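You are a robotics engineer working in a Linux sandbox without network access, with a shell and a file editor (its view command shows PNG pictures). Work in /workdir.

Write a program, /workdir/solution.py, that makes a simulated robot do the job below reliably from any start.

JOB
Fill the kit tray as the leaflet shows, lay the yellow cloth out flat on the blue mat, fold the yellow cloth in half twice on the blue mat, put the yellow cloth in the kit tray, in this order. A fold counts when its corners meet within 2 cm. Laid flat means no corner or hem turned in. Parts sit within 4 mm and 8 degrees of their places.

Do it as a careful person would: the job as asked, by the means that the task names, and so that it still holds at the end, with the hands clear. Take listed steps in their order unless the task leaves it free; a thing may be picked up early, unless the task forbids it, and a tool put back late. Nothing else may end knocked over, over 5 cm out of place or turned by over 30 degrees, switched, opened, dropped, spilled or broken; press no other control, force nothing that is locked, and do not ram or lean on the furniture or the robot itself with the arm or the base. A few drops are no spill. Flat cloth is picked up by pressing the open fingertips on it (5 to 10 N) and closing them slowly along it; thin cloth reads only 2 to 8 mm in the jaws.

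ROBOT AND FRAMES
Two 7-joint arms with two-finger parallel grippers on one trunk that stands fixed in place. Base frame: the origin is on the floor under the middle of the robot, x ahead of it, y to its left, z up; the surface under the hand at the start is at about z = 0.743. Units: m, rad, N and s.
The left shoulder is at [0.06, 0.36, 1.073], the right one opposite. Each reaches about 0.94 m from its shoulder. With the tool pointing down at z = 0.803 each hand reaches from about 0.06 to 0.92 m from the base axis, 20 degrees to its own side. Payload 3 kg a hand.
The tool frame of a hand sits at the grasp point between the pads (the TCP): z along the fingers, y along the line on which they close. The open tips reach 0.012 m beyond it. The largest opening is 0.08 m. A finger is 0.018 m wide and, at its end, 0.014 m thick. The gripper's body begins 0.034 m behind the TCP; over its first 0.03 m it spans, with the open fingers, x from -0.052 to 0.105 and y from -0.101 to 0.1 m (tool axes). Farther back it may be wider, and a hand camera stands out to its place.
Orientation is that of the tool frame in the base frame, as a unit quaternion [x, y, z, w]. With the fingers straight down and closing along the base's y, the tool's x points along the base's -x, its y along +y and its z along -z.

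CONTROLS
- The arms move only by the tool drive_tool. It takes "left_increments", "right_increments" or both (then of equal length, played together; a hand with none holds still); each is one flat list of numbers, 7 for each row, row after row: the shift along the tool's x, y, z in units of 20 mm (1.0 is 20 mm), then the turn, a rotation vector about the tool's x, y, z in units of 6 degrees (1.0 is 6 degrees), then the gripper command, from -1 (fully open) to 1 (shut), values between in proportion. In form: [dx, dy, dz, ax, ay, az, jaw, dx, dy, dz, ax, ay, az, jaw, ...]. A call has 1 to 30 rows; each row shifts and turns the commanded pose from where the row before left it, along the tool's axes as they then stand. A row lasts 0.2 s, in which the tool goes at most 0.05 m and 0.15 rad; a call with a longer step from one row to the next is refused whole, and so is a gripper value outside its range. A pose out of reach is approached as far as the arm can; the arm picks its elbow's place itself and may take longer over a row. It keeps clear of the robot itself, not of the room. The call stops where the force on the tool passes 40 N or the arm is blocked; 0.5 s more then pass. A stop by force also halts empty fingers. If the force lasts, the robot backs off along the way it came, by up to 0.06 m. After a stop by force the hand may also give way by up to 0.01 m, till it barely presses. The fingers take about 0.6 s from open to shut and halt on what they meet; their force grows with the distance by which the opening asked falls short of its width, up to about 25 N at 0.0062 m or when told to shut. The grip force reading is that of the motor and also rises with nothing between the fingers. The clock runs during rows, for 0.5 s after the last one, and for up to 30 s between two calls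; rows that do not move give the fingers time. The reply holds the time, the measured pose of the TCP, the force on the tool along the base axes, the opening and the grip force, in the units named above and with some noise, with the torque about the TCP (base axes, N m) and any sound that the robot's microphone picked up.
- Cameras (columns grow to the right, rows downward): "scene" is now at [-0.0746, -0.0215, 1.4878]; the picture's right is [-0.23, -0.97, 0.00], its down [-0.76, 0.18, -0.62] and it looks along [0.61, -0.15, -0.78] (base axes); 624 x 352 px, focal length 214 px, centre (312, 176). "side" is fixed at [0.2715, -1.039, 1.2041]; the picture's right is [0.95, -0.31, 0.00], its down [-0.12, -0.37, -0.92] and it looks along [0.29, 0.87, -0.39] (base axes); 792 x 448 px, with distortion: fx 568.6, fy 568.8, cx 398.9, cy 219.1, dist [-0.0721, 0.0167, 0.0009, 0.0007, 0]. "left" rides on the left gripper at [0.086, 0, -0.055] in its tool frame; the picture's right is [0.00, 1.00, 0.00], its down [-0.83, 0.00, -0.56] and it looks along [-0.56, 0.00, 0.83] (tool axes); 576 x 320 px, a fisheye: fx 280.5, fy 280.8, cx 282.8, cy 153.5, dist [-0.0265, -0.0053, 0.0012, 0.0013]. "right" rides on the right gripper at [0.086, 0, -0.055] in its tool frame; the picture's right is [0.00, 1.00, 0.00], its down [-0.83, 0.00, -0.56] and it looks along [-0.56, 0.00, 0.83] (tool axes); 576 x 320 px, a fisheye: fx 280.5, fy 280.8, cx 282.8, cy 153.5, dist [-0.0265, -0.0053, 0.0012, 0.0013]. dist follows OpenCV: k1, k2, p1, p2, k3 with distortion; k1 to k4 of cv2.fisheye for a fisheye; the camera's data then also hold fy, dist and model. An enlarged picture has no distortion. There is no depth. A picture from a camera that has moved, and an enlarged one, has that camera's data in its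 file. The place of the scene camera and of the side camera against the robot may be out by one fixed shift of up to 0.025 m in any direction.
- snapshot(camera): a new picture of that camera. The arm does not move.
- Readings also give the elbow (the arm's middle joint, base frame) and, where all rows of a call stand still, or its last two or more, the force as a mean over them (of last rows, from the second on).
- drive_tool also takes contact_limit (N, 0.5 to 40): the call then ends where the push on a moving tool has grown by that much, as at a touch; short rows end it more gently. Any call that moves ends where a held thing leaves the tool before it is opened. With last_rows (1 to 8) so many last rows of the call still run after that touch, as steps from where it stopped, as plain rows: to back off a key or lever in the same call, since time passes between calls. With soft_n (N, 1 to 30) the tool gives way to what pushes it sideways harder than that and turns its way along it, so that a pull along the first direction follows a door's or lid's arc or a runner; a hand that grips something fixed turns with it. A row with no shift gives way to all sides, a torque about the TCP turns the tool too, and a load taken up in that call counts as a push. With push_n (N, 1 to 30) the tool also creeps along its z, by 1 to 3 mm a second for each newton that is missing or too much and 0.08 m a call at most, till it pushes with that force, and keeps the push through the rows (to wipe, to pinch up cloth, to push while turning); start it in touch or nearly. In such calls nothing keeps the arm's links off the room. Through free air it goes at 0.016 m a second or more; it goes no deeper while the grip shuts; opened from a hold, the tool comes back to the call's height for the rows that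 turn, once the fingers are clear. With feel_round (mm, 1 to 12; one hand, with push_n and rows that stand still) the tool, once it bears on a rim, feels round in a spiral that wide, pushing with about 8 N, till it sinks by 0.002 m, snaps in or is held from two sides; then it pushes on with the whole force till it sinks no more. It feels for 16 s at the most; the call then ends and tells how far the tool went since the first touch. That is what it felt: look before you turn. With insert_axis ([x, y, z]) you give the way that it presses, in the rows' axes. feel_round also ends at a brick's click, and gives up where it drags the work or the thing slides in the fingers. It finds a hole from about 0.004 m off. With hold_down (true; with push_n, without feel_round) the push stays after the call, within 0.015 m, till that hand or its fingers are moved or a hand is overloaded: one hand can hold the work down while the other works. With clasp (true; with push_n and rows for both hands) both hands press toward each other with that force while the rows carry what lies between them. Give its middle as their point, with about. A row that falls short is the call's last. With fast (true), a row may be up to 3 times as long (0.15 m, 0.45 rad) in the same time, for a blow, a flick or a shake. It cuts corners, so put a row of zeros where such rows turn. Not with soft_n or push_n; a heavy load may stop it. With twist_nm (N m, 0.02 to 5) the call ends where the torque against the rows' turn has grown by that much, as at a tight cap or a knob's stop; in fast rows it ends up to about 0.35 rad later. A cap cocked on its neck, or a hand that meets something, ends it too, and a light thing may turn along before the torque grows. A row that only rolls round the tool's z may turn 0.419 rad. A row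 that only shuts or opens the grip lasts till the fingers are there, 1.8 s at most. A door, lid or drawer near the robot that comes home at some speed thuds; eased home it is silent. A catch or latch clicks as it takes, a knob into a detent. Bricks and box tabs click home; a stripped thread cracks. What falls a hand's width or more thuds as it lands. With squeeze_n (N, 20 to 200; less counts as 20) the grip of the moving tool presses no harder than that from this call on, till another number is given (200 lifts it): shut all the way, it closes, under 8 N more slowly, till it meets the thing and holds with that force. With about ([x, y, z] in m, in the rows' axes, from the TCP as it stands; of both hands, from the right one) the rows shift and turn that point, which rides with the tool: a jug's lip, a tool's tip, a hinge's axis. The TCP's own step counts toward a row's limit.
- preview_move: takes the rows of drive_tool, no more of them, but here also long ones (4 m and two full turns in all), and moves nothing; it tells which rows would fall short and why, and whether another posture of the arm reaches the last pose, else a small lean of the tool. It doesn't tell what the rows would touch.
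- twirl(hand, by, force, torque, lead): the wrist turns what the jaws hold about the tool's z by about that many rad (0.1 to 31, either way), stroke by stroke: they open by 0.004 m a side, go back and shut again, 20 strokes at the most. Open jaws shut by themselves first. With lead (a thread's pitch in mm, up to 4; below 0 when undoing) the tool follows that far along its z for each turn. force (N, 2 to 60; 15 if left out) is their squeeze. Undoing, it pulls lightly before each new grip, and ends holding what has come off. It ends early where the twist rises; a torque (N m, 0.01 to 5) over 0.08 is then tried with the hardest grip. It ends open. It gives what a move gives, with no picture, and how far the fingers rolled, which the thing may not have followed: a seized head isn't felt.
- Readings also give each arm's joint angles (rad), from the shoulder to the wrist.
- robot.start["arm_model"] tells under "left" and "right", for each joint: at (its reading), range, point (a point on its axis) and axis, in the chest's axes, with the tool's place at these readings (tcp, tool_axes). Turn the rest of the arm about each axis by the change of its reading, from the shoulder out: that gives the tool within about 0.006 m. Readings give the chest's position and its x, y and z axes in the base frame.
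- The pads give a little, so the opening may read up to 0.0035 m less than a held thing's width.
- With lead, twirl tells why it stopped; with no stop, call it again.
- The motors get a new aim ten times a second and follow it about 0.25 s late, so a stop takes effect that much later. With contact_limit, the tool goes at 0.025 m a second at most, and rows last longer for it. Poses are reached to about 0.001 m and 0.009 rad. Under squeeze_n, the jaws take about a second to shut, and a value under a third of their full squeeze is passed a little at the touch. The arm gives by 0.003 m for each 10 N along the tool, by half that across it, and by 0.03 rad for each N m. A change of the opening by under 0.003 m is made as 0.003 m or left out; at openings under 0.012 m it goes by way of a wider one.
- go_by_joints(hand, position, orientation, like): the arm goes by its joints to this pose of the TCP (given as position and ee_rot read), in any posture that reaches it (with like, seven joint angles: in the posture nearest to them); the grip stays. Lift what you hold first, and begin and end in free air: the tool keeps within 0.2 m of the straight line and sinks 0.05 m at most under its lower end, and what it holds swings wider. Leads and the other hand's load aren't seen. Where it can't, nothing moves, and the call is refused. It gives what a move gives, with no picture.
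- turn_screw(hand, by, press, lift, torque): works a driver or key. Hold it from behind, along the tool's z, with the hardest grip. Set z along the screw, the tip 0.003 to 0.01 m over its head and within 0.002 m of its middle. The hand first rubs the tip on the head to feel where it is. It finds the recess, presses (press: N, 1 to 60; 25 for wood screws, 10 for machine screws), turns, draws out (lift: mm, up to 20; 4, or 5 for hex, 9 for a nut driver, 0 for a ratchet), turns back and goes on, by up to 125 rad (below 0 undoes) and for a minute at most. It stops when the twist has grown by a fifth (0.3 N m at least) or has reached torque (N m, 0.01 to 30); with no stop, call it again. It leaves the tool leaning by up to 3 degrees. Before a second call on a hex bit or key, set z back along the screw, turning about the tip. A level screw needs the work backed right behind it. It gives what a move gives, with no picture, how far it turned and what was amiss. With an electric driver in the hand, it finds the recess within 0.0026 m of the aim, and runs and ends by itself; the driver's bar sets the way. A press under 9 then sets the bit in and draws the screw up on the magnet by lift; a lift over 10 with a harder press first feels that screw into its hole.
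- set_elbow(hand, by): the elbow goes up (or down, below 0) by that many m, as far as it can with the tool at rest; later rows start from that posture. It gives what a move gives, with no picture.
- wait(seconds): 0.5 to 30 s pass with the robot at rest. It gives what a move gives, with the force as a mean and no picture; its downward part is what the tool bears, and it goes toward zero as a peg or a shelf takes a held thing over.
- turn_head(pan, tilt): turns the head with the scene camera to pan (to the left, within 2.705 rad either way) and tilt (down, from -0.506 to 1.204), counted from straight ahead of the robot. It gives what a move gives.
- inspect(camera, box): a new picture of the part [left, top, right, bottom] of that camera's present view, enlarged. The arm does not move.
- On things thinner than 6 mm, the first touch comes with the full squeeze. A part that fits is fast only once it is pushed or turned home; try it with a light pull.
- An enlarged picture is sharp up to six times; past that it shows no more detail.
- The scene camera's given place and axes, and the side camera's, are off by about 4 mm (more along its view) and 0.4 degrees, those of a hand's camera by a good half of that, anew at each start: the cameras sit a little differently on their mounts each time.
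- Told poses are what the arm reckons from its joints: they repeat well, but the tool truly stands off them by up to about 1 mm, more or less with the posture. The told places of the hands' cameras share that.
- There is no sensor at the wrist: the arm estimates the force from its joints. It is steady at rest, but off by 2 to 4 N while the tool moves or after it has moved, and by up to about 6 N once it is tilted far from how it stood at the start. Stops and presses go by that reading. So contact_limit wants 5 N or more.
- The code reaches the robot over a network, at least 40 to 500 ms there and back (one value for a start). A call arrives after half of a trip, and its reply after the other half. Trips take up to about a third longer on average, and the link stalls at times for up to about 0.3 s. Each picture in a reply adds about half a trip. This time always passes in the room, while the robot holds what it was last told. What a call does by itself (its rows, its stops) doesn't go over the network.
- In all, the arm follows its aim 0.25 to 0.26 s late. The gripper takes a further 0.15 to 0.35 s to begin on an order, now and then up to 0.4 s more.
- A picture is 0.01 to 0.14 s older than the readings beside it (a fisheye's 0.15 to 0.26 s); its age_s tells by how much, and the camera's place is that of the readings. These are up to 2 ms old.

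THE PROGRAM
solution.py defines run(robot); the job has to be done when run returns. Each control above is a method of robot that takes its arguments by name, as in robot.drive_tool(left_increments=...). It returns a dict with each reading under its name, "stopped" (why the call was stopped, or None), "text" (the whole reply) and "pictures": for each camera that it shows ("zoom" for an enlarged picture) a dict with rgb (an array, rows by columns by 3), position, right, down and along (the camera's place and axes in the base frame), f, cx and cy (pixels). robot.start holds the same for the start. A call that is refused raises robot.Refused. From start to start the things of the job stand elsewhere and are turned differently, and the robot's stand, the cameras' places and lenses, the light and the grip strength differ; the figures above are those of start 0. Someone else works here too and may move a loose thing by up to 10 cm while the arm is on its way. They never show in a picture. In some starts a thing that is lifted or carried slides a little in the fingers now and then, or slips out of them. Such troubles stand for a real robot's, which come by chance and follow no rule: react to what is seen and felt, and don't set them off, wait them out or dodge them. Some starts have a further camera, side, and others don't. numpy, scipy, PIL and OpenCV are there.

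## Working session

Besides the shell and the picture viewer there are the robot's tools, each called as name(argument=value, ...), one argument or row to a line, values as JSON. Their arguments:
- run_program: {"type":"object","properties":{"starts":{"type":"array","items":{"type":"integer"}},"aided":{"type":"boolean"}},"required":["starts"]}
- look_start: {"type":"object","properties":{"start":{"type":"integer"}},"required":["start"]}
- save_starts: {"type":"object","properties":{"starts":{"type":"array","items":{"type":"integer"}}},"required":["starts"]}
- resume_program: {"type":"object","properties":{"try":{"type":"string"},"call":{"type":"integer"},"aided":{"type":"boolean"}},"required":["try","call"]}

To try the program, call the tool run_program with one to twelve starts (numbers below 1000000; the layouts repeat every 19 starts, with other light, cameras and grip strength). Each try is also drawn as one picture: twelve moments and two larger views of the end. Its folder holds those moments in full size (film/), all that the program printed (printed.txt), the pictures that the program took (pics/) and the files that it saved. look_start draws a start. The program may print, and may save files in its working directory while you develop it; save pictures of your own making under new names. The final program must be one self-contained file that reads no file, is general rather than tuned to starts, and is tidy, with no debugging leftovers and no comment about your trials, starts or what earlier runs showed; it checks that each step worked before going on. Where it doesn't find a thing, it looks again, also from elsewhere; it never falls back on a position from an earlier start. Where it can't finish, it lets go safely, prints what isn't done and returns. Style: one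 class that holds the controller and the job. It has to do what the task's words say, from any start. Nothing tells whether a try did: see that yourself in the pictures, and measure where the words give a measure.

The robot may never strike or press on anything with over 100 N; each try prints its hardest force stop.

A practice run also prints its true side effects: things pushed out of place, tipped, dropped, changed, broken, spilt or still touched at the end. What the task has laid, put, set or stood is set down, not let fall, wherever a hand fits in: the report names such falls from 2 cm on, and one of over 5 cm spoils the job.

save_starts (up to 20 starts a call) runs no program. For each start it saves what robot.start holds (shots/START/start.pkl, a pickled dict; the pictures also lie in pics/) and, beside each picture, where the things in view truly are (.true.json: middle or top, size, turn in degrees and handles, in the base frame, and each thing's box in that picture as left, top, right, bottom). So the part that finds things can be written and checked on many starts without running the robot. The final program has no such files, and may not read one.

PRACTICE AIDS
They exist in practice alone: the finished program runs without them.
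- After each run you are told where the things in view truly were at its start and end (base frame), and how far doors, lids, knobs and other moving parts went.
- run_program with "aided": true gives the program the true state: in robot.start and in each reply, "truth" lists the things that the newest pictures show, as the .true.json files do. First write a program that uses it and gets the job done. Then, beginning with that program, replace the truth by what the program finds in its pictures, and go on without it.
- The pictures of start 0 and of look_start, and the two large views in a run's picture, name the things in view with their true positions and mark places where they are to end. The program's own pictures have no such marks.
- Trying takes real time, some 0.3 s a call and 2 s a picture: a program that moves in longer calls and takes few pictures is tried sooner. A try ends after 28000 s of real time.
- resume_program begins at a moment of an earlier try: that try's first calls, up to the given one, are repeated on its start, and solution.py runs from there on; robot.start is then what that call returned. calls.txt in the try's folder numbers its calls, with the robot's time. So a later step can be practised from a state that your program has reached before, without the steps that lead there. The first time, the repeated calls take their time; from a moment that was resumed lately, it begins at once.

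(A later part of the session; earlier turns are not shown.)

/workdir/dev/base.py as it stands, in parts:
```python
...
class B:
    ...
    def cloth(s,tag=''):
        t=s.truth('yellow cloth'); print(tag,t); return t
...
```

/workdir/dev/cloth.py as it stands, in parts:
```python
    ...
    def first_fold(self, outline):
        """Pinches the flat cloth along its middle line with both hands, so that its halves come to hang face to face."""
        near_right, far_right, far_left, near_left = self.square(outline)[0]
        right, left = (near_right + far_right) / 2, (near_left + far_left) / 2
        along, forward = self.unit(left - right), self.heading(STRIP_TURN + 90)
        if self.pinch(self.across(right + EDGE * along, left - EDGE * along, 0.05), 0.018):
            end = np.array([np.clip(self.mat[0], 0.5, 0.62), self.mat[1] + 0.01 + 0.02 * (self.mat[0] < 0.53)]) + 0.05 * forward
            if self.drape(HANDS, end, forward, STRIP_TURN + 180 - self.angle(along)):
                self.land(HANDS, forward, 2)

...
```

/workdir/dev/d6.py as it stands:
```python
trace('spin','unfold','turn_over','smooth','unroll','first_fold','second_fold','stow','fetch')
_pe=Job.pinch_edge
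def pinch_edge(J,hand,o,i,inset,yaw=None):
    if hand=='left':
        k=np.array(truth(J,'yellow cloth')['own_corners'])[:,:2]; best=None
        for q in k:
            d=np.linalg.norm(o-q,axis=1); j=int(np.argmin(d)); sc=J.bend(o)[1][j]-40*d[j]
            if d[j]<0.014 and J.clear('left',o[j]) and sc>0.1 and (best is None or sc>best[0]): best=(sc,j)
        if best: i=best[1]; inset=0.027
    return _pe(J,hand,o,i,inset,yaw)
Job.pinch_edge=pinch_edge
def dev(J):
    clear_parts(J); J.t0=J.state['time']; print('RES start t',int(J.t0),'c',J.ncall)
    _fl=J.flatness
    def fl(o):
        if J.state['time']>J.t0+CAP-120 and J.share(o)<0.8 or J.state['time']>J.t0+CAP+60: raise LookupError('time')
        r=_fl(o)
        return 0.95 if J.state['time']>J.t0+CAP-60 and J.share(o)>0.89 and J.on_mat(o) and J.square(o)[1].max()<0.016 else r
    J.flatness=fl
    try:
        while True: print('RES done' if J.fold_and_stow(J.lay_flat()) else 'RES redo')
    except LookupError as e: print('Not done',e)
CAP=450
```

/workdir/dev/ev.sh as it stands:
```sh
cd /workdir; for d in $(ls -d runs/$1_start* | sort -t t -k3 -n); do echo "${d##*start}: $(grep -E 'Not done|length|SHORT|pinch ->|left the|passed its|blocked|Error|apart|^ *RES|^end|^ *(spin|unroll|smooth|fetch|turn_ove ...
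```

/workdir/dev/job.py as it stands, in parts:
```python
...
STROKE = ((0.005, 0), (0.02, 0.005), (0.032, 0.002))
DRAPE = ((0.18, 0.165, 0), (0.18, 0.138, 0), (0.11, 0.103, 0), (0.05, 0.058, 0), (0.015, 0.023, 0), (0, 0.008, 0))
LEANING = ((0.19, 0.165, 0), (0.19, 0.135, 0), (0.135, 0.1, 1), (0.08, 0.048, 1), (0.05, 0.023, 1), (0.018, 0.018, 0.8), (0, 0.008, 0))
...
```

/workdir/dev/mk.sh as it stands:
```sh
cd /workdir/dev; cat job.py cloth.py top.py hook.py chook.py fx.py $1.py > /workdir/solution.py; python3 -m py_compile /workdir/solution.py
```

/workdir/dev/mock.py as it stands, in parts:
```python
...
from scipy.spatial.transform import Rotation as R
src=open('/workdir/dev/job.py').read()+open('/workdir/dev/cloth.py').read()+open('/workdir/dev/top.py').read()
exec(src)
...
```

```bash
cd /workdir; python3 - <<'E'
def rep(f,a,b):
    s=open(f).read(); assert s.count(a)==1,(a,s.count(a)); open(f,'w').write(s.replace(a,b))
rep('dev/job.py',"DRAPE = ((0.18, 0.165, 0), (0.18, 0.138, 0), (0.11, 0.103, 0), (0.05, 0.058, 0), (0.015, 0.023, 0), (0, 0.008, 0))","DRAPE = ((0.215, 0.165, 0), (0.215, 0.136, 0), (0.125, 0.107, 0), (0.055, 0.06, 0), (0.015, 0.023, 0), (0, 0.008, 0))")
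rep('dev/cloth.py',"end = np.array([np.clip(self.mat[0], 0.5, 0.62), self.mat[1] + 0.01 + 0.02 * (self.mat[0] < 0.53)]) + 0.05 * forward","end = np.array([np.clip(self.mat[0] + 0.04, 0.53, 0.65), self.mat[1] + np.interp(self.mat[0], [0.61, 0.66], [0.075, 0.058])])")
rep('dev/d6.py',"CAP=450","CAP=480")
E
python3 dev/mock.py | tail -1; sh dev/mk.sh d6
```

```text
ok 104.4
```

run_program(
  starts=[89,90,91,92,93,94,95,96,97,98,99,100],
  aided=true,
)

```text
start 89: the program ran to its end; ended at 720 s after 286 calls; force stops 0; side effects: none; picture: runs/155_start89/film.png
truly, at the start (base frame, m): green service fuse middle [0.515, 0.286, 0.765], turned -145.0 degrees; red service fuse middle [0.492, 0.34, 0.765], turned 35.0 degrees; blue service fuse middle [0.385, 0.276, 0.765], turned 121.0 degrees; yellow service fuse middle [0.453, 0.168, 0.765], turned 53.0 degrees; purple tape roll middle [0.441, 0.429, 0.749], turned -129.0 degrees; yellow cloth middle [0.649, 0.293, 0.757], its own corners [[0.666, 0.39, 0.741], [0.646, 0.3, 0.741], [0.603, 0.157, 0.741], [0.578, 0.321, 0.742]], 26% lying open; blue mat top [0.56, -0.07, 0.743], turned -90.0 degrees; kit tray top [0.49, -0.415, 0.744], turned -90.0 degrees; kit tray middle [0.53, -0.415, 0.76], turned -90.0 degrees
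truly, at the end (base frame, m): green service fuse middle [0.559, 0.611, 0.765], turned 135.0 degrees; red service fuse middle [0.501, 0.611, 0.765], turned -20.0 degrees; blue service fuse middle [0.441, 0.613, 0.765], turned 45.0 degrees; yellow service fuse middle [0.382, 0.611, 0.765], turned -14.0 degrees; purple tape roll middle [0.629, 0.61, 0.749], turned 132.0 degrees; yellow cloth middle [0.489, -0.392, 0.747], its own corners [[0.418, -0.319, 0.746], [0.422, -0.319, 0.746], [0.417, -0.325, 0.745], [0.436, -0.334, 0.757]], 24% lying open; blue mat top [0.56, -0.07, 0.743], turned -90.0 degrees; kit tray top [0.49, -0.415, 0.744], turned -90.0 degrees; kit tray middle [0.53, -0.415, 0.76], turned -90.0 degrees

start 90: the program ran to its end; ended at 545 s after 220 calls; force stops 1, the hardest at 40 N; side effects: none; picture: runs/155_start90/film.png
truly, at the start (base frame, m): green service fuse middle [0.336, 0.154, 0.765], turned 149.0 degrees; red service fuse middle [0.287, 0.209, 0.765], turned -110.0 degrees; blue service fuse middle [0.436, 0.285, 0.765], turned -32.0 degrees; yellow service fuse middle [0.267, 0.127, 0.765], turned 150.0 degrees; purple tape roll middle [0.411, 0.202, 0.749], turned -94.0 degrees; yellow cloth middle [0.586, 0.233, 0.759], its own corners [[0.638, 0.33, 0.741], [0.594, 0.263, 0.74], [0.512, 0.119, 0.741], [0.492, 0.223, 0.741]], 24% lying open; blue mat top [0.46, -0.12, 0.743], turned -90.0 degrees; kit tray top [0.39, -0.465, 0.744], turned -90.0 degrees
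truly, at the end (base frame, m): green service fuse middle [0.503, 0.566, 0.751], turned 81.0 degrees; red service fuse middle [0.287, 0.209, 0.765], turned -110.0 degrees; blue service fuse middle [0.419, 0.562, 0.765], turned -111.0 degrees; yellow service fuse middle [0.353, 0.562, 0.765], turned 165.0 degrees; purple tape roll middle [0.552, 0.488, 0.749], turned -146.0 degrees; yellow cloth middle [0.481, -0.099, 0.747], its own corners [[0.385, -0.119, 0.744], [0.408, -0.137, 0.745], [0.381, -0.12, 0.749], [0.385, -0.119, 0.745]], 26% lying open; blue mat top [0.46, -0.12, 0.743], turned -90.0 degrees; kit tray top [0.39, -0.465, 0.744], turned -90.0 degrees

start 91: the program ran to its end; ended at 485 s after 219 calls; force stops 0; side effects: none; picture: runs/155_start91/film.png
truly, at the start (base frame, m): green service fuse middle [0.675, 0.309, 0.765], turned 35.0 degrees; red service fuse middle [0.527, 0.264, 0.765], turned 65.0 degrees; blue service fuse middle [0.563, 0.341, 0.765], turned -23.0 degrees; yellow service fuse middle [0.568, 0.479, 0.765], turned -172.0 degrees; purple tape roll middle [0.603, 0.265, 0.749], turned -117.0 degrees; yellow cloth middle [0.792, 0.292, 0.759], its own corners [[0.838, 0.385, 0.741], [0.802, 0.307, 0.74], [0.694, 0.208, 0.741], [0.844, 0.267, 0.741]], 22% lying open; blue mat top [0.66, -0.02, 0.743], turned -90.0 degrees; kit tray top [0.59, -0.365, 0.744], turned -90.0 degrees; kit tray middle [0.63, -0.365, 0.76], turned -90.0 degrees
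truly, at the end (base frame, m): green service fuse middle [0.662, 0.662, 0.765], turned -49.0 degrees; red service fuse middle [0.604, 0.662, 0.765], turned -14.0 degrees; blue service fuse middle [0.545, 0.662, 0.765], turned -110.0 degrees; yellow service fuse middle [0.483, 0.662, 0.765], turned 83.0 degrees; purple tape roll middle [0.73, 0.664, 0.749], turned 163.0 degrees; yellow cloth middle [0.593, -0.009, 0.751], its own corners [[0.507, -0.035, 0.759], [0.534, -0.025, 0.745], [0.508, -0.056, 0.744], [0.513, 0.006, 0.744]], 24% lying open; blue mat top [0.66, -0.02, 0.743], turned -90.0 degrees; kit tray top [0.59, -0.365, 0.744], turned -90.0 degrees

start 92: the program ran to its end; ended at 587 s after 260 calls; force stops 0; side effects: none; picture: runs/155_start92/film.png
truly, at the start (base frame, m): green service fuse middle [0.522, 0.247, 0.765], turned 8.0 degrees; red service fuse middle [0.546, 0.289, 0.765], turned 177.0 degrees; blue service fuse middle [0.462, 0.262, 0.765], turned 171.0 degrees; yellow service fuse middle [0.413, 0.237, 0.765], turned -166.0 degrees; purple tape roll middle [0.472, 0.363, 0.749], turned 141.0 degrees; yellow cloth middle [0.732, 0.346, 0.756], its own corners [[0.754, 0.438, 0.741], [0.71, 0.356, 0.741], [0.652, 0.242, 0.741], [0.678, 0.28, 0.777]], 20% lying open; blue mat top [0.61, -0.02, 0.743], turned -90.0 degrees; kit tray top [0.54, -0.365, 0.744], turned -90.0 degrees; kit tray middle [0.58, -0.365, 0.76], turned -90.0 degrees; service kit leaflet middle [0.97, -0.27, 0.873], turned -94.0 degrees
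truly, at the end (base frame, m): green service fuse middle [0.617, 0.661, 0.765], turned -74.0 degrees; red service fuse middle [0.555, 0.659, 0.765], turned 45.0 degrees; blue service fuse middle [0.492, 0.66, 0.765], turned 97.0 degrees; yellow service fuse middle [0.435, 0.659, 0.765], turned 104.0 degrees; purple tape roll middle [0.681, 0.659, 0.749], turned 50.0 degrees; yellow cloth middle [0.578, 0.004, 0.748], its own corners [[0.477, -0.014, 0.75], [0.484, -0.013, 0.745], [0.484, -0.012, 0.744], [0.507, -0.005, 0.744]], 26% lying open; blue mat top [0.61, -0.02, 0.743], turned -90.0 degrees; kit tray top [0.54, -0.365, 0.744], turned -90.0 degrees

start 93: the program ran to its end; ended at 560 s after 253 calls; force stops 2, the hardest at 40 N; side effects: sk yellow fuse on the floor; picture: runs/155_start93/film.png
truly, at the start (base frame, m): green service fuse middle [0.419, 0.114, 0.765], turned 167.0 degrees; red service fuse middle [0.306, 0.157, 0.765], turned -94.0 degrees; blue service fuse middle [0.479, 0.327, 0.765], turned -166.0 degrees; yellow service fuse middle [0.286, 0.219, 0.765], turned 103.0 degrees; purple tape roll middle [0.361, 0.225, 0.749], turned -71.0 degrees; yellow cloth middle [0.539, 0.237, 0.759], its own corners [[0.542, 0.338, 0.741], [0.524, 0.253, 0.741], [0.486, 0.104, 0.753], [0.591, 0.218, 0.741]], 21% lying open; blue mat top [0.46, -0.12, 0.743], turned -90.0 degrees; kit tray top [0.39, -0.465, 0.744], turned -90.0 degrees; kit tray middle [0.43, -0.465, 0.76], turned -90.0 degrees; service kit leaflet middle [0.832, -0.389, 0.873], turned -98.0 degrees
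truly, at the end (base frame, m): green service fuse middle [0.536, 0.559, 0.765], turned 109.0 degrees; red service fuse middle [0.472, 0.559, 0.765], turned -144.0 degrees; blue service fuse middle [0.412, 0.561, 0.765], turned 106.0 degrees; yellow service fuse middle [0.069, 0.29, 0.011], turned 155.0 degrees; purple tape roll middle [0.602, 0.561, 0.749], turned -136.0 degrees; yellow cloth middle [0.505, -0.107, 0.751], its own corners [[0.415, -0.118, 0.744], [0.413, -0.123, 0.744], [0.402, -0.138, 0.746], [0.441, -0.145, 0.744]], 27% lying open; blue mat top [0.46, -0.12, 0.743], turned -90.0 degrees; kit tray top [0.39, -0.465, 0.744], turned -90.0 degrees

start 94: the program ran to its end; ended at 742 s after 294 calls; force stops 0; side effects: none; picture: runs/155_start94/film.png
truly, at the start (base frame, m): green service fuse middle [0.559, 0.381, 0.765], turned 142.0 degrees; red service fuse middle [0.501, 0.335, 0.765], turned -7.0 degrees; blue service fuse middle [0.427, 0.222, 0.765], turned 41.0 degrees; yellow service fuse middle [0.606, 0.239, 0.765], turned 105.0 degrees; purple tape roll middle [0.495, 0.274, 0.749], turned -87.0 degrees; yellow cloth middle [0.727, 0.315, 0.757], its own corners [[0.724, 0.417, 0.741], [0.691, 0.339, 0.741], [0.688, 0.187, 0.741], [0.652, 0.282, 0.749]], 24% lying open; blue mat top [0.61, -0.02, 0.743], turned -90.0 degrees; kit tray top [0.54, -0.365, 0.744], turned -90.0 degrees; kit tray middle [0.58, -0.365, 0.76], turned -90.0 degrees; service kit leaflet middle [0.92, -0.243, 0.873], turned -108.0 degrees
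truly, at the end (base frame, m): green service fuse middle [0.613, 0.657, 0.765], turned 50.0 degrees; red service fuse middle [0.554, 0.658, 0.765], turned -95.0 degrees; blue service fuse middle [0.494, 0.658, 0.765], turned -27.0 degrees; yellow service fuse middle [0.433, 0.657, 0.765], turned 26.0 degrees; purple tape roll middle [0.684, 0.658, 0.749], turned -166.0 degrees; yellow cloth middle [0.545, -0.342, 0.747], its own corners [[0.478, -0.278, 0.745], [0.479, -0.27, 0.75], [0.476, -0.268, 0.75], [0.476, -0.279, 0.749]], 25% lying open; blue mat top [0.61, -0.02, 0.743], turned -90.0 degrees; kit tray top [0.54, -0.365, 0.744], turned -90.0 degrees; kit tray middle [0.58, -0.365, 0.76], turned -90.0 degrees

start 95: the program ran to its end; ended at 563 s after 234 calls; force stops 0; side effects: none; picture: runs/155_start95/film.png
truly, at the start (base frame, m): green service fuse middle [0.41, 0.199, 0.765], turned 63.0 degrees; red service fuse middle [0.522, 0.177, 0.765], turned 118.0 degrees; blue service fuse middle [0.424, 0.317, 0.765], turned -141.0 degrees; yellow service fuse middle [0.505, 0.12, 0.765], turned -28.0 degrees; purple tape roll middle [0.525, 0.256, 0.749], turned 45.0 degrees; yellow cloth middle [0.716, 0.13, 0.76], its own corners [[0.717, 0.244, 0.742], [0.683, 0.173, 0.741], [0.669, -0.004, 0.744], [0.754, 0.129, 0.755]], 22% lying open; blue mat top [0.61, -0.12, 0.743], turned -90.0 degrees; kit tray top [0.54, -0.465, 0.744], turned -90.0 degrees; kit tray middle [0.58, -0.465, 0.76], turned -90.0 degrees; service kit leaflet middle [0.943, -0.31, 0.873], turned -97.0 degrees
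truly, at the end (base frame, m): green service fuse middle [0.613, 0.559, 0.765], turned -4.0 degrees; red service fuse middle [0.551, 0.558, 0.765], turned 46.0 degrees; blue service fuse middle [0.49, 0.556, 0.765], turned 137.0 degrees; yellow service fuse middle [0.43, 0.559, 0.765], turned -46.0 degrees; purple tape roll middle [0.674, 0.557, 0.749], turned -33.0 degrees; yellow cloth middle [0.685, -0.015, 0.756], its own corners [[0.69, -0.119, 0.756], [0.688, -0.117, 0.744], [0.581, -0.036, 0.748], [0.588, -0.036, 0.764]], 29% lying open; blue mat top [0.61, -0.12, 0.743], turned -90.0 degrees; kit tray top [0.54, -0.465, 0.744], turned -90.0 degrees

start 96: the program ran to its end; ended at 451 s after 219 calls; force stops 0; side effects: none; picture: runs/155_start96/film.png
truly, at the start (base frame, m): green service fuse middle [0.555, 0.367, 0.765], turned 113.0 degrees; red service fuse middle [0.491, 0.33, 0.765], turned 99.0 degrees; blue service fuse middle [0.611, 0.164, 0.765], turned -81.0 degrees; yellow service fuse middle [0.492, 0.249, 0.765], turned -9.0 degrees; purple tape roll middle [0.579, 0.275, 0.749], turned 74.0 degrees; yellow cloth middle [0.803, 0.257, 0.758], its own corners [[0.84, 0.346, 0.741], [0.787, 0.277, 0.741], [0.7, 0.188, 0.741], [0.892, 0.2, 0.742]], 26% lying open; blue mat top [0.66, -0.07, 0.743], turned -90.0 degrees; kit tray top [0.59, -0.415, 0.744], turned -90.0 degrees; kit tray middle [0.63, -0.415, 0.76], turned -90.0 degrees
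truly, at the end (base frame, m): green service fuse middle [0.669, 0.605, 0.765], turned 21.0 degrees; red service fuse middle [0.605, 0.606, 0.765], turned 14.0 degrees; blue service fuse middle [0.546, 0.607, 0.765], turned -150.0 degrees; yellow service fuse middle [0.487, 0.606, 0.765], turned -66.0 degrees; purple tape roll middle [0.733, 0.606, 0.749], turned -7.0 degrees; yellow cloth middle [0.601, -0.398, 0.748], its own corners [[0.535, -0.327, 0.756], [0.538, -0.322, 0.749], [0.535, -0.323, 0.746], [0.54, -0.328, 0.745]], 26% lying open; blue mat top [0.66, -0.07, 0.743], turned -90.0 degrees; kit tray top [0.59, -0.415, 0.744], turned -90.0 degrees; kit tray middle [0.63, -0.415, 0.76], turned -90.0 degrees

start 97: the program ran to its end; ended at 542 s after 214 calls; force stops 1, the hardest at 40 N; side effects: none; picture: runs/155_start97/film.png
truly, at the start (base frame, m): green service fuse middle [0.355, 0.205, 0.765], turned 42.0 degrees; red service fuse middle [0.437, 0.375, 0.765], turned 46.0 degrees; blue service fuse middle [0.3, 0.24, 0.765], turned -159.0 degrees; yellow service fuse middle [0.318, 0.287, 0.765], turned 104.0 degrees; purple tape roll middle [0.479, 0.291, 0.749], turned -55.0 degrees; yellow cloth middle [0.579, 0.257, 0.757], its own corners [[0.621, 0.357, 0.741], [0.572, 0.292, 0.74], [0.484, 0.179, 0.744], [0.62, 0.239, 0.743]], 20% lying open; blue mat top [0.51, -0.02, 0.743], turned -90.0 degrees; kit tray top [0.44, -0.365, 0.744], turned -90.0 degrees; kit tray middle [0.48, -0.365, 0.76], turned -90.0 degrees; service kit leaflet middle [0.891, -0.277, 0.873], turned -106.0 degrees
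truly, at the end (base frame, m): green service fuse middle [0.528, 0.663, 0.765], turned -20.0 degrees; red service fuse middle [0.474, 0.508, 0.751], turned 38.0 degrees; blue service fuse middle [0.3, 0.24, 0.765], turned -159.0 degrees; yellow service fuse middle [0.353, 0.659, 0.765], turned -31.0 degrees; purple tape roll middle [0.599, 0.661, 0.749], turned -135.0 degrees; yellow cloth middle [0.55, -0.001, 0.747], its own corners [[0.399, -0.141, 0.748], [0.444, 0.14, 0.744], [0.653, 0.111, 0.746], [0.678, -0.128, 0.744]], 82% lying open; blue mat top [0.51, -0.02, 0.743], turned -90.0 degrees; kit tray top [0.44, -0.365, 0.744], turned -90.0 degrees

start 98: the program ran to its end; ended at 475 s after 224 calls; force stops 0; side effects: none; picture: runs/155_start98/film.png
truly, at the start (base frame, m): green service fuse middle [0.536, 0.388, 0.765], turned -107.0 degrees; red service fuse middle [0.542, 0.439, 0.765], turned 121.0 degrees; blue service fuse middle [0.452, 0.457, 0.765], turned 46.0 degrees; yellow service fuse middle [0.427, 0.223, 0.765], turned 49.0 degrees; purple tape roll middle [0.519, 0.29, 0.749], turned 51.0 degrees; yellow cloth middle [0.706, 0.253, 0.758], its own corners [[0.742, 0.346, 0.741], [0.7, 0.27, 0.741], [0.62, 0.17, 0.744], [0.647, 0.289, 0.741]], 24% lying open; blue mat top [0.61, -0.02, 0.743], turned -90.0 degrees; kit tray top [0.54, -0.365, 0.744], turned -90.0 degrees; kit tray middle [0.58, -0.365, 0.76], turned -90.0 degrees; service kit leaflet middle [0.959, -0.228, 0.873], turned -88.0 degrees
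truly, at the end (base frame, m): green service fuse middle [0.613, 0.654, 0.765], turned 160.0 degrees; red service fuse middle [0.551, 0.656, 0.765], turned -26.0 degrees; blue service fuse middle [0.493, 0.657, 0.765], turned -57.0 degrees; yellow service fuse middle [0.434, 0.656, 0.765], turned -18.0 degrees; purple tape roll middle [0.682, 0.656, 0.749], turned -31.0 degrees; yellow cloth middle [0.548, -0.361, 0.749], its own corners [[0.481, -0.281, 0.745], [0.493, -0.274, 0.753], [0.511, -0.279, 0.757], [0.504, -0.291, 0.767]], 26% lying open; blue mat top [0.61, -0.02, 0.743], turned -90.0 degrees; kit tray top [0.54, -0.365, 0.744], turned -90.0 degrees; kit tray middle [0.58, -0.365, 0.76], turned -90.0 degrees

start 99: the program ran to its end; ended at 578 s after 275 calls; force stops 1, the hardest at 40 N; side effects: none; picture: runs/155_start99/film.png
truly, at the start (base frame, m): green service fuse middle [0.476, 0.241, 0.765], turned 13.0 degrees; red service fuse middle [0.479, 0.125, 0.765], turned -175.0 degrees; blue service fuse middle [0.371, 0.134, 0.765], turned -141.0 degrees; yellow service fuse middle [0.616, 0.153, 0.765], turned -145.0 degrees; purple tape roll middle [0.579, 0.245, 0.749], turned 30.0 degrees; yellow cloth middle [0.765, 0.214, 0.761], its own corners [[0.796, 0.308, 0.741], [0.75, 0.226, 0.741], [0.685, 0.103, 0.741], [0.701, 0.255, 0.741]], 24% lying open; blue mat top [0.61, -0.12, 0.743], turned -90.0 degrees; kit tray top [0.54, -0.465, 0.744], turned -90.0 degrees; kit tray middle [0.58, -0.465, 0.76], turned -90.0 degrees
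truly, at the end (base frame, m): green service fuse middle [0.611, 0.557, 0.765], turned -61.0 degrees; red service fuse middle [0.551, 0.558, 0.765], turned 125.0 degrees; blue service fuse middle [0.489, 0.556, 0.765], turned 166.0 degrees; yellow service fuse middle [0.43, 0.558, 0.765], turned 144.0 degrees; purple tape roll middle [0.68, 0.557, 0.749], turned -47.0 degrees; yellow cloth middle [0.581, -0.039, 0.758], its own corners [[0.535, -0.09, 0.744], [0.615, -0.119, 0.746], [0.62, -0.12, 0.744], [0.548, -0.121, 0.744]], 20% lying open; blue mat top [0.61, -0.12, 0.743], turned -90.0 degrees; kit tray top [0.54, -0.465, 0.744], turned -90.0 degrees

start 100: the program ran to its end; ended at 486 s after 194 calls; force stops 0; side effects: none; picture: runs/155_start100/film.png
truly, at the start (base frame, m): green service fuse middle [0.502, 0.121, 0.765], turned 100.0 degrees; red service fuse middle [0.552, 0.155, 0.765], turned 126.0 degrees; blue service fuse middle [0.434, 0.272, 0.765], turned -96.0 degrees; yellow service fuse middle [0.504, 0.21, 0.765], turned 155.0 degrees; purple tape roll middle [0.55, 0.381, 0.749], turned 166.0 degrees; yellow cloth middle [0.738, 0.197, 0.761], its own corners [[0.778, 0.286, 0.741], [0.749, 0.202, 0.741], [0.67, 0.084, 0.743], [0.657, 0.203, 0.742]], 22% lying open; blue mat top [0.61, -0.12, 0.743], turned -90.0 degrees; kit tray top [0.54, -0.465, 0.744], turned -90.0 degrees
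truly, at the end (base frame, m): green service fuse middle [0.614, 0.561, 0.765], turned 40.0 degrees; red service fuse middle [0.555, 0.561, 0.765], turned 41.0 degrees; blue service fuse middle [0.496, 0.561, 0.765], turned -172.0 degrees; yellow service fuse middle [0.437, 0.561, 0.765], turned 82.0 degrees; purple tape roll middle [0.684, 0.562, 0.749], turned 73.0 degrees; yellow cloth middle [0.575, -0.094, 0.748], its own corners [[0.48, -0.114, 0.747], [0.48, -0.111, 0.744], [0.483, -0.114, 0.744], [0.513, -0.133, 0.744]], 26% lying open; blue mat top [0.61, -0.12, 0.743], turned -90.0 degrees; kit tray top [0.54, -0.465, 0.744], turned -90.0 degrees
```

```bash
cd /workdir; R=$(ls -dt runs/*/ | head -1 | sed 's/runs.//; s/_.*//'); echo $R; sh dev/ev.sh $R; for d in $(ls -d runs/${R}_start*); do echo "== ${d##*start}"; grep -E 'DBG (up|down|strip|landed|shut|lean)|RES f|folded [123]|arch' $d/log.txt | cut -c1-150 | head -24; done
```

```text
155
89:  start t 83 c 25 unfold p L0.326 LOST p A270-313T p A212-227T turn_over3 p A238-25F unroll3 smooth-1 smooth1 turn_over3 p A247-25F unroll2 turn_over3 p A243-249F unroll3 smooth-1 smooth1  flat 0.99 280 397 t 523 c 189 p  f1 T [3, 15] c 206 p  f2 T [22] c 249  f3 T [23] c 276  done  Not done time 
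90: SHORT SHORT BLOCK BLOCK  start t 71 c 24 unfold p L0.286 FORCE p L0.366 LOST p A298-334T p A216-231T smooth-1 smooth1 turn_over3 p A240-25F smooth-1 smooth1  flat 1.0 284 404 t 386 c 145 p  f1 T [7, 14] c 162 p  f2 T [31] c 209  f1 F [0, 4] c 211  redo  Not done time 
91:  start t 74 c 24 unfold p L0.335 p A281-313T p A155-165T turn_over3 p A239-248F turn_over0 spin0 turn_over3 p A232-247F smooth-1 smooth1  flat 0.98 285 407 t 332 c 133 p SHORT  f1 T [3, 5] c 150 p p  f2 F [62] c 210  f1 F [21, 28] c 210  redo  Not done time 
92:  start t 76 c 24 unfold p L0.293 p L0.338 p A296-328T unfold p L0.341 p A272-316T p A165-181T turn_over2 spin2 turn_over3 p A236-25F turn_over3 p A224-237F unroll2 smooth-1 smooth1  flat 1.0 288 407 t 467 c 189 p SHORT  f1 T [3, 6] c 206 p  f2 T [31] c 249  f1 F [0, 7] c 251  redo  Not done time 
93:  start t 73 c 24 unfold p L0.233 p L0.317 p A262-300T p A167-192T turn_over0 spin0 turn_over3 p A234-249F unroll3 smooth-1 FORCE smooth1 turn_over3 FORCE p A245-25F smooth-1  flat 0.99 284 403 t 410 c 173 p  f1 T [3, 6] c 190 p p  f2 T [39] c 242  f1 F [5, 18] c 244  redo  Not done time 
94:  start t 79 c 25 unfold p L0.271 pF[0.0] p L0.202 LOST p L0.286 p L0.351 p A279-326F p A218-238F turn_over3 p A234-239T unroll2 turn_over3 p A241-248F unroll3 smooth-1  flat 0.98 283 401 t 500 c 183 p SHORT  f1 T [5, 5] c 202 p p p  f2 T [23] c 258  f3 T [11] c 284  done  Not done time 
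95:  start t 81 c 24 unfold p L0.332 p A259-297T p A183-202T turn_over3 p A229-237T unroll2 smooth-1 turn_over3 p A241-25F smooth-1 smooth1  flat 0.99 287 405 t 387 c 144 p  f1 T [5, 8] c 161 p  f2 F [225] c 196  f1 F [3, 5] c 196 p  redo  Not done time 
96:  start t 72 c 25 unfold p L0.294 p L0.345 p A277-304T p A188-209T turn_over3 p A242-249F smooth-1  flat 0.98 290 406 t 278 c 115 p  f1 T [3, 8] c 132 p p  f2 T [24] c 182  f3 T [7] c 209  done  Not done time 
97: SHORT LOST  start t 72 c 24 unfold LOST p L0.210 FORCE pF[0.0] p L0.294 p L0.369 p A302-330T p A202-223T unfold p L0.356 p A278-326F p A194-215T unfold p L0.262 p L0.335 p A255-295T p A171-193T  Not done time 
98:  start t 78 c 25 unfold p L0.326 p A269-319F p A192-202T turn_over3 p A240-25F unroll3 smooth-1 smooth1  flat 0.99 291 409 t 292 c 120 p SHORT  f1 T [7, 9] c 137 p  f2 T [18] c 180 p  f3 F [30] c 214  done  Not done time 
99:  start t 71 c 25 unfold p L0.253 p L0.331 p A280-330F p A197-209T unroll2 turn_over3 p A239-25F unroll3 smooth-1  flat 0.98 289 409 t 326 c 134 p  f1 T [2, 5] c 151 p p p  f2 F [278] c 186  f1 F [5, 7] c 186 FORCE pF[0.0] pF[0.0] pF[0.0]  f2 F [257] c 221  f1 F [5, 7] c 221 p  f2 F [90] c 267  f1 F [5, 33] c 267  redo  Not done time 
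100:  start t 80 c 25 unfold p L0.253 p L0.312 p A260-268T p A24-24F turn_over3 p A240-25F unroll1 smooth-1  flat 0.98 281 406 t 335 c 123 p  f1 T [2, 4] c 140 p  f2 T [39] c 183  f1 F [3, 3] c 185  redo  Not done time 
== 100
 RES flat 0.98 281 406 t 335 c 123
   DBG up fwd [  7.  18.  12. -17.] side [ 141.  144. -143. -145.] z [33. 37. 42. 35.] gap 291 [0.0022, 0.0022]
   DBG lean 25
   DBG down fwd [-130. -127. -127. -130.] side [ 145.  147. -148. -147.] z [0. 0. 0. 3.] gap 296 [0.0022, 0.0022]
 folded 1 0.1492 0.299 0.972 [3. 3. 2. 3.] [297. 147. 297. 145.]
 RES f1 T [2, 4] c 140
   DBG strip fwd [ 146.  147. -148. -145.] side [-2.  1.  2. -1.] z [3. 0. 0. 0.]
   arch 0.0215 0.006
   DBG shut fwd [ 118.  121. -112. -109.] side [-73. -70. -67. -69.] z [4. 0. 0. 1.] gap 233 [0.0029, 0.0034]
   DBG up fwd [40. 12. 13.  7.] side [-65. -72. -76. -85.] z [51. 46. 48. 60.] gap 39 [0.0029, 0.0034]
   DBG lean 25
   DBG down fwd [ -73. -109. -114. -109.] side [-78. -84. -83. -88.] z [0. 0. 0. 2.] gap 41 [0.0029, 0.0034]
   DBG shut fwd [ -69. -104. -109. -103.] side [-81. -89. -88. -92.] z [0. 0. 0. 1.] gap 41 [0.0029, 0.0034]
   DBG landed fwd [ -78. -114. -118. -116.] side [-78. -81. -81. -83.] z [0. 0. 0. 3.] gap 40 [0.03, 0.0305]
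 folded 2 0.1486 0.1508 0.958 [7. 2. 3. 2.] [149. 144. 150. 145.]
 RES f2 T [39] c 183
 folded 1 0.1486 0.1508 0.958 [7. 2. 3. 2.] [149. 144. 150. 145.]
 RES f1 F [3, 3] c 185
== 89
 RES flat 0.99 280 397 t 523 c 189
   DBG up fwd [17. 12. -0. -4.] side [ 148. -148. -147.  137.] z [33. 37. 32. 42.] gap 296 [0.0021, 0.0021]
   DBG lean 25
   DBG down fwd [-125. -127. -132. -118.] side [ 150. -147. -146.  138.] z [ 0.  0.  3. 10.] gap 298 [0.0021, 0.0021]
 folded 1 0.1495 0.2985 0.984 [4. 3. 5. 1.] [298. 149. 298. 147.]
 RES f1 T [3, 15] c 206
   DBG strip fwd [ 145.  146. -152. -139.] side [-6. -2.  0.  8.] z [ 3.  0.  0. 10.]
   arch 0.027124999999999996 0.017
   DBG shut fwd [ 122.  123. -112.  -99.] side [-68. -64. -70. -57.] z [ 3.  0.  0. 10.] gap 235 [0.0027, 0.0039]
   DBG up fwd [ 10. -13. -19. -28.] side [-80. -63. -74. -62.] z [52. 42. 44. 67.] gap 42 [0.0027, 0.0036]
   DBG lean 25
   DBG down fwd [ -93. -114. -114.  -99.] side [-91. -82. -90. -75.] z [ 0.  0.  0. 13.] gap 23 [0.0027, 0.0036]
   DBG shut fwd [ -80. -101.  -99.  -89.] side [ -98.  -93. -100.  -84.] z [ 0.  0.  0. 12.] gap 21 [0.0027, 0.003]
   DBG landed fwd [ -86. -107. -106.  -98.] side [-94. -86. -94. -76.] z [ 0.  0.  0. 12.] gap 22 [0.0297, 0.03]
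 folded 2 0.1509 0.1516 0.95 [7. 1. 1. 4.] [149. 137. 149. 156.]
 RES f2 T [22] c 249
   DBG shut fwd [-101. -121. -120. -112.] side [-95. -87. -95. -78.] z [ 0.  0.  0. 12.] gap 22 [0.0036]
   DBG up fwd [-100. -116. -117. -103.] side [-54. -40. -48. -35.] z [ 0.  0.  0. 12.] gap 21 [0.0033]
   DBG lean 25
   DBG down fwd [-130. -136. -136. -121.] side [-73. -68. -72. -53.] z [ 1.  2.  2. 14.] gap 24 [0.0036]
 folded 3 0.151 0.1523 0.973 [1. 2. 0. 3.] [144. 150. 150. 150.]
 RES f3 T [23] c 276
== 90
 RES flat 1.0 284 404 t 386 c 145
   DBG up fwd [  7. -12. -10.  12.] side [-152. -139.  150.  143.] z [36. 34. 31. 34.] gap 303 [0.0022, 0.0022]
   DBG lean 25
   DBG down fwd [-127. -132. -131. -127.] side [-151. -138.  153.  146.] z [0. 2. 5. 0.] gap 304 [0.0022, 0.0022]
 folded 1 0.15 0.3053 0.96 [-1.  0.  2.  1.] [300. 147. 295. 149.]
 RES f1 T [7, 14] c 162
   DBG strip fwd [ 140.  154. -143. -150.] side [-2.  1.  2. -1.] z [3. 0. 0. 5.]
   arch 0.0168125 0.019
   arch 0.020374999999999997 0.015
   DBG shut fwd [ 105.  121. -111. -112.] side [-77. -74. -79. -82.] z [2. 0. 0. 5.] gap 233 [0.0042, 0.0035]
   DBG up fwd [ -5.  -9. -14. -24.] side [-85. -77. -80. -93.] z [55. 37. 40. 51.] gap 22 [0.0042, 0.0035]
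   DBG lean 25
   DBG down fwd [ -84. -112. -113. -111.] side [-93. -93. -94. -98.] z [1. 0. 1. 9.] gap 29 [0.0042, 0.0035]
   DBG shut fwd [ -77. -105. -106. -105.] side [ -96.  -98.  -99. -103.] z [1. 0. 1. 7.] gap 29 [0.0042, 0.0032]
   DBG landed fwd [ -87. -117. -117. -119.] side [-90. -90. -90. -93.] z [1. 0. 1. 5.] gap 32 [0.0301, 0.0301]
 folded 2 0.1503 0.1507 0.963 [-0.  3.  2.  4.] [145. 145. 151. 150.]
 RES f2 T [31] c 209
 folded 1 0.1503 0.1507 0.963 [-0.  3.  2.  4.] [145. 145. 151. 150.]
 RES f1 F [0, 4] c 211
== 91
 RES flat 0.98 285 407 t 332 c 133
   DBG up fwd [ 12. -10. -11. -10.] side [-147.  143.  147. -142.] z [38. 40. 35. 31.] gap 295 [0.002, 0.002]
   DBG lean 25
   DBG down fwd [-129. -124. -128. -133.] side [-151.  146.  147. -145.] z [0. 1. 2. 4.] gap 298 [0.002, 0.002]
 folded 1 0.1496 0.2986 0.965 [4. 1. 5. 2.] [296. 150. 291. 145.]
 RES f1 T [3, 5] c 150
   DBG strip fwd [ 145.  150. -147. -148.] side [ 1.  3. -0. -4.] z [4. 0. 1. 2.]
   arch 0.00375 0.029
   arch 0.006499999999999999 0.032
   arch 0.00875 0.033
   arch 0.0123125 0.035
   arch 0.01725 0.034
   arch 0.021750000000000002 0.033
   DBG shut fwd [ 75.  92. -59. -60.] side [-87. -87. -91. -90.] z [1. 0. 0. 0.] gap 152 [0.0024, 0.0036]
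   DBG up fwd [ -0.  -7. -13. -16.] side [-53. -91. -76. -85.] z [ 51.  75.  99. 100.] gap 38 [0.0024, 0.0036]
   DBG lean 25
   DBG down fwd [-99. -76. -55. -63.] side [-53. -87. -71. -93.] z [ 0. 14.  1.  3.] gap 54 [0.0024, 0.004]
   DBG shut fwd [-100.  -77.  -55.  -57.] side [-56. -93. -75. -99.] z [ 0. 12.  1.  2.] gap 61 [0.0024, 0.0056]
   DBG landed fwd [-104.  -84.  -68.  -71.] side [-46. -82. -58. -99.] z [ 0. 15.  1.  0.] gap 62 [0.0304, 0.0298]
 folded 2 0.1488 0.1582 0.828 [15.  7.  6. 21.] [104. 152. 160. 167.]
 RES f2 F [62] c 210
 folded 1 0.1488 0.1582 0.828 [15.  7.  6. 21.] [104. 152. 160. 167.]
 RES f1 F [21, 28] c 210
== 92
 RES flat 1.0 288 407 t 467 c 189
   DBG up fwd [-21.  19.  15. -10.] side [ 147.  136. -149. -147.] z [36. 38. 34. 32.] gap 299 [0.0019, 0.0019]
   DBG lean 25
   DBG down fwd [-127. -122. -129. -132.] side [ 149.  146. -150. -146.] z [8. 0. 0. 1.] gap 299 [0.0019, 0.0021]
 folded 1 0.1488 0.2955 0.982 [3. 3. 1. 1.] [297. 146. 291. 146.]
 RES f1 T [3, 6] c 206
   DBG strip fwd [ 146.  149. -146. -149.] side [-4. -2.  5.  0.] z [2. 0. 0. 8.]
   arch 0.020499999999999997 0.007
   DBG shut fwd [ 108.  117. -108. -111.] side [-73. -73. -64. -67.] z [5. 0. 0. 9.] gap 228 [0.0026, 0.0034]
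   DBG up fwd [ 12.   6.   5. -33.] side [-72. -73. -68. -80.] z [56. 45. 54. 57.] gap 45 [0.0027, 0.0032]
   DBG lean 25
   DBG down fwd [ -97. -109. -109. -108.] side [-63. -83. -83. -91.] z [0. 0. 1. 4.] gap 30 [0.0027, 0.0032]
   DBG shut fwd [ -95. -107. -107. -106.] side [-67. -86. -88. -95.] z [0. 0. 1. 3.] gap 30 [0.0027, 0.0032]
   DBG landed fwd [-101. -114. -114. -119.] side [-59. -79. -80. -85.] z [0. 0. 1. 6.] gap 31 [0.0298, 0.0301]
 folded 2 0.1479 0.15 0.96 [4. 3. 1. 5.] [149. 139. 147. 151.]
 RES f2 T [31] c 249
 folded 1 0.1479 0.15 0.96 [4. 3. 1. 5.] [149. 139. 147. 151.]
 RES f1 F [0, 7] c 251
== 93
 RES flat 0.99 284 403 t 410 c 173
   DBG up fwd [15. 16. -0.  3.] side [-146.  139.  149. -146.] z [34. 47. 35. 34.] gap 296 [0.0019, 0.0019]
   DBG lean 25
   DBG down fwd [-126. -125. -130. -130.] side [-149.  146.  150. -148.] z [2. 0. 0. 2.] gap 298 [0.0019, 0.0019]
 folded 1 0.1492 0.2982 0.976 [3. 2. 4. 2.] [298. 147. 294. 147.]
 RES f1 T [3, 6] c 190
   DBG strip fwd [ 148.  149. -147. -150.] side [ 0.  4.  1. -5.] z [2. 1. 0. 0.]
   arch 0.019812499999999997 0.031
   arch 0.025875 0.033
   DBG shut fwd [ 95. 105. -92. -93.] side [-54. -51. -63. -67.] z [1. 1. 0. 0.] gap 199 [0.0023, 0.0035]
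   DBG up fwd [ -8. -14.  -9.   1.] side [-38. -34. -55. -72.] z [69. 56. 69. 68.] gap 41 [0.0023, 0.0035]
   DBG lean 25
   DBG down fwd [ -67. -104. -101.  -99.] side [-65. -54. -59. -81.] z [0. 0. 0. 2.] gap 39 [0.0023, 0.0035]
   DBG shut fwd [-61. -97. -94. -91.] side [-71. -65. -70. -90.] z [0. 0. 0. 3.] gap 37 [0.0023, 0.0029]
   DBG landed fwd [-62. -99. -98. -98.] side [-74. -67. -73. -91.] z [0. 0. 0. 2.] gap 40 [0.0304, 0.0299]
 folded 2 0.1457 0.1581 0.932 [ 1.  1.  4. 10.] [147. 135. 161. 144.]
 RES f2 T [39] c 242
 folded 1 0.1457 0.1581 0.932 [ 1.  1.  4. 10.] [147. 135. 161. 144.]
 RES f1 F [5, 18] c 244
== 94
 RES flat 0.98 283 401 t 500 c 183
   DBG up fwd [-9. 12.  9. -1.] side [-144. -138.  148.  145.] z [32. 36. 34. 37.] gap 293 [0.0023, 0.0023]
   DBG lean 25
   DBG down fwd [-127. -119. -125. -129.] side [-144. -132.  150.  145.] z [19. -1.  0.  0.] gap 294 [0.0023, 0.0023]
 folded 1 0.1504 0.3013 0.955 [5. 1. 1. 1.] [299. 147. 292. 149.]
 RES f1 T [5, 5] c 202
   DBG strip fwd [ 147.  143. -148. -142.] side [ 10.  13. -11. -12.] z [12.  0.  0.  0.]
   arch 0.017625000000000002 0.026
   arch 0.019750000000000004 0.018
   arch 0.017875000000000002 0.011
   DBG shut fwd [104. 105. -91. -78.] side [-33. -33. -55. -58.] z [12.  0.  0.  0.] gap 198 [0.0026, 0.0034]
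   DBG up fwd [ 18.  -4.  -3. -18.] side [-57. -48. -52. -62.] z [64. 59. 54. 82.] gap 37 [0.0026, 0.0034]
   DBG lean 25
   DBG down fwd [ -80.  -98. -103.  -87.] side [-64. -57. -61. -64.] z [0. 2. 2. 0.] gap 23 [0.0026, 0.0034]
   DBG landed fwd [ -81.  -96. -104.  -88.] side [-64. -59. -62. -64.] z [0. 2. 3. 0.] gap 23 [0.0296, 0.0304]
 folded 2 0.1504 0.1585 0.931 [ 4.  3. -3.  5.] [159. 136. 149. 152.]
 RES f2 T [23] c 258
   DBG shut fwd [-124. -139. -145. -129.] side [-59. -55. -57. -60.] z [0. 3. 4. 0.] gap 21 [0.0034]
   DBG up fwd [-101. -115. -120. -105.] side [-45. -39. -41. -46.] z [0. 2. 2. 0.] gap 19 [0.0023]
   DBG lean 25
   DBG down fwd [-126. -133. -136. -125.] side [-64. -64. -66. -66.] z [1. 6. 7. 5.] gap 11 [0.0026]
 folded 3 0.1489 0.1571 0.948 [ 1. -0.  2.  2.] [142. 148. 150. 155.]
 RES f3 T [11] c 284
== 95
 RES flat 0.99 287 405 t 387 c 144
   DBG up fwd [ 2. 24. 10. -6.] side [-150. -144.  143.  140.] z [31. 38. 34. 37.] gap 293 [0.0019, 0.0019]
   DBG lean 25
   DBG down fwd [-133. -124. -118. -127.] side [-150. -146.  145.  142.] z [ 5.  0.  0. 14.] gap 295 [0.0019, 0.0019]
 folded 1 0.1494 0.2988 0.978 [5. 1. 1. 2.] [298. 146. 295. 146.]
 RES f1 T [5, 8] c 161
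   DBG strip fwd [ 147.  144. -146. -145.] side [-8.  1.  6.  1.] z [ 7.  0.  1. 15.]
   arch 0.008937500000000001 0.006
   arch 0.007125 0.005
   arch 0.008312499999999999 0.007
   arch 0.01125 0.003
   arch 0.0038125000000000004 0.005
   arch 0.006 0.006
   DBG landed fwd [ 113.  114. -110. -106.] side [-62. -58. -54. -51.] z [ 9.  0.  4. 19.] gap 224 [0.0032, 0.0595]
 folded 2 0.1528 0.2452 0.92 [8. 2. 4. 3.] [230. 147. 248. 145.]
 RES f2 F [225] c 196
 folded 1 0.1528 0.2452 0.92 [8. 2. 4. 3.] [230. 147. 248. 145.]
 RES f1 F [3, 5] c 196
   DBG strip fwd [ 111.  111. -114. -109.] side [-5. -1.  2.  4.] z [ 9.  0.  3. 18.]
   arch 0.011062500000000001 0.015
   arch 0.0114375 0.013
   arch 0.006687499999999999 0.017
   arch 0.0073124999999999996 0.012
   arch 0.008125000000000002 0.015
== 96
 RES flat 0.98 290 406 t 278 c 115
   DBG up fwd [-17.  12.  20.  -1.] side [ 146.  145. -149. -141.] z [35. 36. 36. 31.] gap 297 [0.0021, 0.0018]
   DBG lean 25
   DBG down fwd [-130. -125. -127. -132.] side [ 148.  147. -150. -142.] z [8. 0. 0. 0.] gap 298 [0.0021, 0.0018]
 folded 1 0.1508 0.3006 0.966 [3. 3. 5. 1.] [300. 150. 294. 147.]
 RES f1 T [3, 8] c 132
   DBG strip fwd [ 143.  151. -147. -147.] side [-3.  1.  3. -1.] z [0. 0. 0. 8.]
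   arch 0.0236875 0.025
   DBG shut fwd [ 99. 116. -95. -92.] side [-53. -51. -60. -63.] z [0. 0. 0. 5.] gap 211 [0.0026, 0.0029]
   DBG up fwd [ 18.   5. -12. -22.] side [-69. -66. -55. -74.] z [75. 53. 54. 65.] gap 41 [0.0026, 0.0029]
   DBG lean 25
   DBG down fwd [ -79.  -99. -101.  -96.] side [-68. -74. -71. -79.] z [ 0.  0.  2. 13.] gap 22 [0.0026, 0.0029]
   DBG shut fwd [ -81. -101. -102.  -99.] side [-73. -78. -77. -85.] z [0. 0. 1. 5.] gap 22 [0.0026, 0.0036]
   DBG landed fwd [ -86. -107. -108. -108.] side [-72. -76. -74. -80.] z [0. 0. 1. 5.] gap 24 [0.0304, 0.0296]
 folded 2 0.1512 0.1545 0.923 [ 3.  5. -2. 11.] [153. 135. 152. 153.]
 RES f2 T [24] c 182
   DBG shut fwd [-110. -129. -129. -124.] side [-67. -70. -68. -74.] z [0. 0. 2. 7.] gap 19 [0.0031]
   DBG up fwd [ -85. -103. -103.  -98.] side [-57. -60. -59. -65.] z [0. 0. 1. 3.] gap 18 [0.0031]
   DBG lean 25
   DBG down fwd [-128. -133. -134. -129.] side [-51. -56. -53. -56.] z [ 1.  2.  5. 12.] gap 7 [0.0031]
 folded 3 0.1513 0.1524 0.963 [0. 1. 3. 4.] [143. 153. 151. 149.]
 RES f3 T [7] c 209
== 97
== 98
 RES flat 0.99 291 409 t 292 c 120
   DBG up fwd [  4.  20.   2. -21.] side [-147. -138.  152.  144.] z [31. 34. 33. 35.] gap 299 [0.0022, 0.0022]
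   DBG lean 25
   DBG down fwd [-126. -126. -129. -133.] side [-152. -143.  148.  142.] z [ 1.  0.  6. 11.] gap 300 [0.0022, 0.0022]
 folded 1 0.1507 0.2999 0.97 [3. 4. 1. 1.] [300. 146. 293. 149.]
 RES f1 T [7, 9] c 137
   DBG strip fwd [ 151.  141. -149. -143.] side [ 2.  3.  0. -5.] z [ 1.  0.  6. 11.]
   arch 0.026562500000000003 0.021
   DBG shut fwd [ 121.  116. -107.  -99.] side [-66. -64. -76. -79.] z [ 1.  0.  6. 10.] gap 227 [0.0024, 0.0036]
   DBG up fwd [19. 18. 10.  6.] side [-72. -76. -72. -81.] z [52. 51. 43. 58.] gap 16 [0.0024, 0.0036]
   DBG lean 25
   DBG down fwd [ -94. -100.  -97.  -98.] side [-79. -83. -87. -90.] z [ 0.  1.  6. 11.] gap 12 [0.0024, 0.0041]
   DBG shut fwd [ -90.  -96. -100.  -99.] side [-86. -90. -93. -98.] z [ 0.  1.  7. 11.] gap 15 [0.0024, 0.0029]
   DBG landed fwd [ -86.  -95. -100. -100.] side [-87. -92. -94. -98.] z [0. 1. 7. 9.] gap 18 [0.0302, 0.03]
 folded 2 0.1479 0.1514 0.957 [4. 2. 2. 9.] [146. 140. 148. 153.]
 RES f2 T [18] c 180
   DBG shut fwd [-105. -114. -116. -109.] side [-66. -65. -65. -68.] z [ 0.  3.  6. 12.] gap 11 [0.0031]
   DBG up fwd [ -95. -102. -104.  -99.] side [-24. -19. -18. -24.] z [ 0.  5.  7. 11.] gap 11 [0.0029]
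   DBG lean 25
   DBG down fwd [-125. -133. -127. -115.] side [-60. -48. -30. -37.] z [ 1.  9. 13. 22.] gap 30 [0.0031]
 folded 3 0.154 0.1653 0.882 [ 6.  6. 23.  9.] [143. 143. 175. 157.]
 RES f3 F [30] c 214
== 99
 RES flat 0.98 289 409 t 326 c 134
   DBG up fwd [-18. -12.   3.   8.] side [ 145. -143. -149.  146.] z [37. 33. 32. 34.] gap 295 [0.0022, 0.0022]
   DBG lean 25
   DBG down fwd [-128. -133. -129. -125.] side [ 147. -142. -149.  149.] z [14.  0.  1.  1.] gap 298 [0.0022, 0.0022]
 folded 1 0.147 0.299 0.961 [3. 1. 3. 4.] [295. 146. 292. 146.]
 RES f1 T [2, 5] c 151
   DBG strip fwd [ 144.  150. -147. -146.] side [-3. -2.  2.  4.] z [ 0.  1.  2. 14.]
   DBG landed fwd [ 133.  139. -139. -135.] side [22. 25. 29. 31.] z [ 1.  1.  2. 16.] gap 278 [0.0403, 0.0601]
 folded 2 0.1797 0.2726 0.696 [4. 2. 5. 3.] [278. 149. 169. 144.]
 RES f2 F [278] c 186
 folded 1 0.1797 0.2726 0.696 [4. 2. 5. 3.] [278. 149. 169. 144.]
 RES f1 F [5, 7] c 186
   DBG strip fwd [ 133.  139. -139. -134.] side [-5. -1.  2.  4.] z [ 1.  1.  2. 16.]
   DBG landed fwd [ 131.  137. -118. -113.] side [-9. -5. 37. 38.] z [ 1.  1.  1. 16.] gap 258 [0.04, 0.0601]
 folded 2 0.1904 0.2142 0.729 [10.  3. -6.  6.] [158. 114. 220. 148.]
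 RES f2 F [257] c 221
 folded 1 0.1904 0.2142 0.729 [10.  3. -6.  6.] [158. 114. 220. 148.]
 RES f1 F [5, 7] c 221
   DBG strip fwd [ 122.  127. -127. -122.] side [-24. -20.  21.  23.] z [ 1.  1.  1. 16.]
   arch 0.016375 0.033
   arch 0.0165625 0.034
   arch 0.016187499999999994 0.036
   arch 0.015875 0.031
   arch 0.017625000000000002 0.025
```

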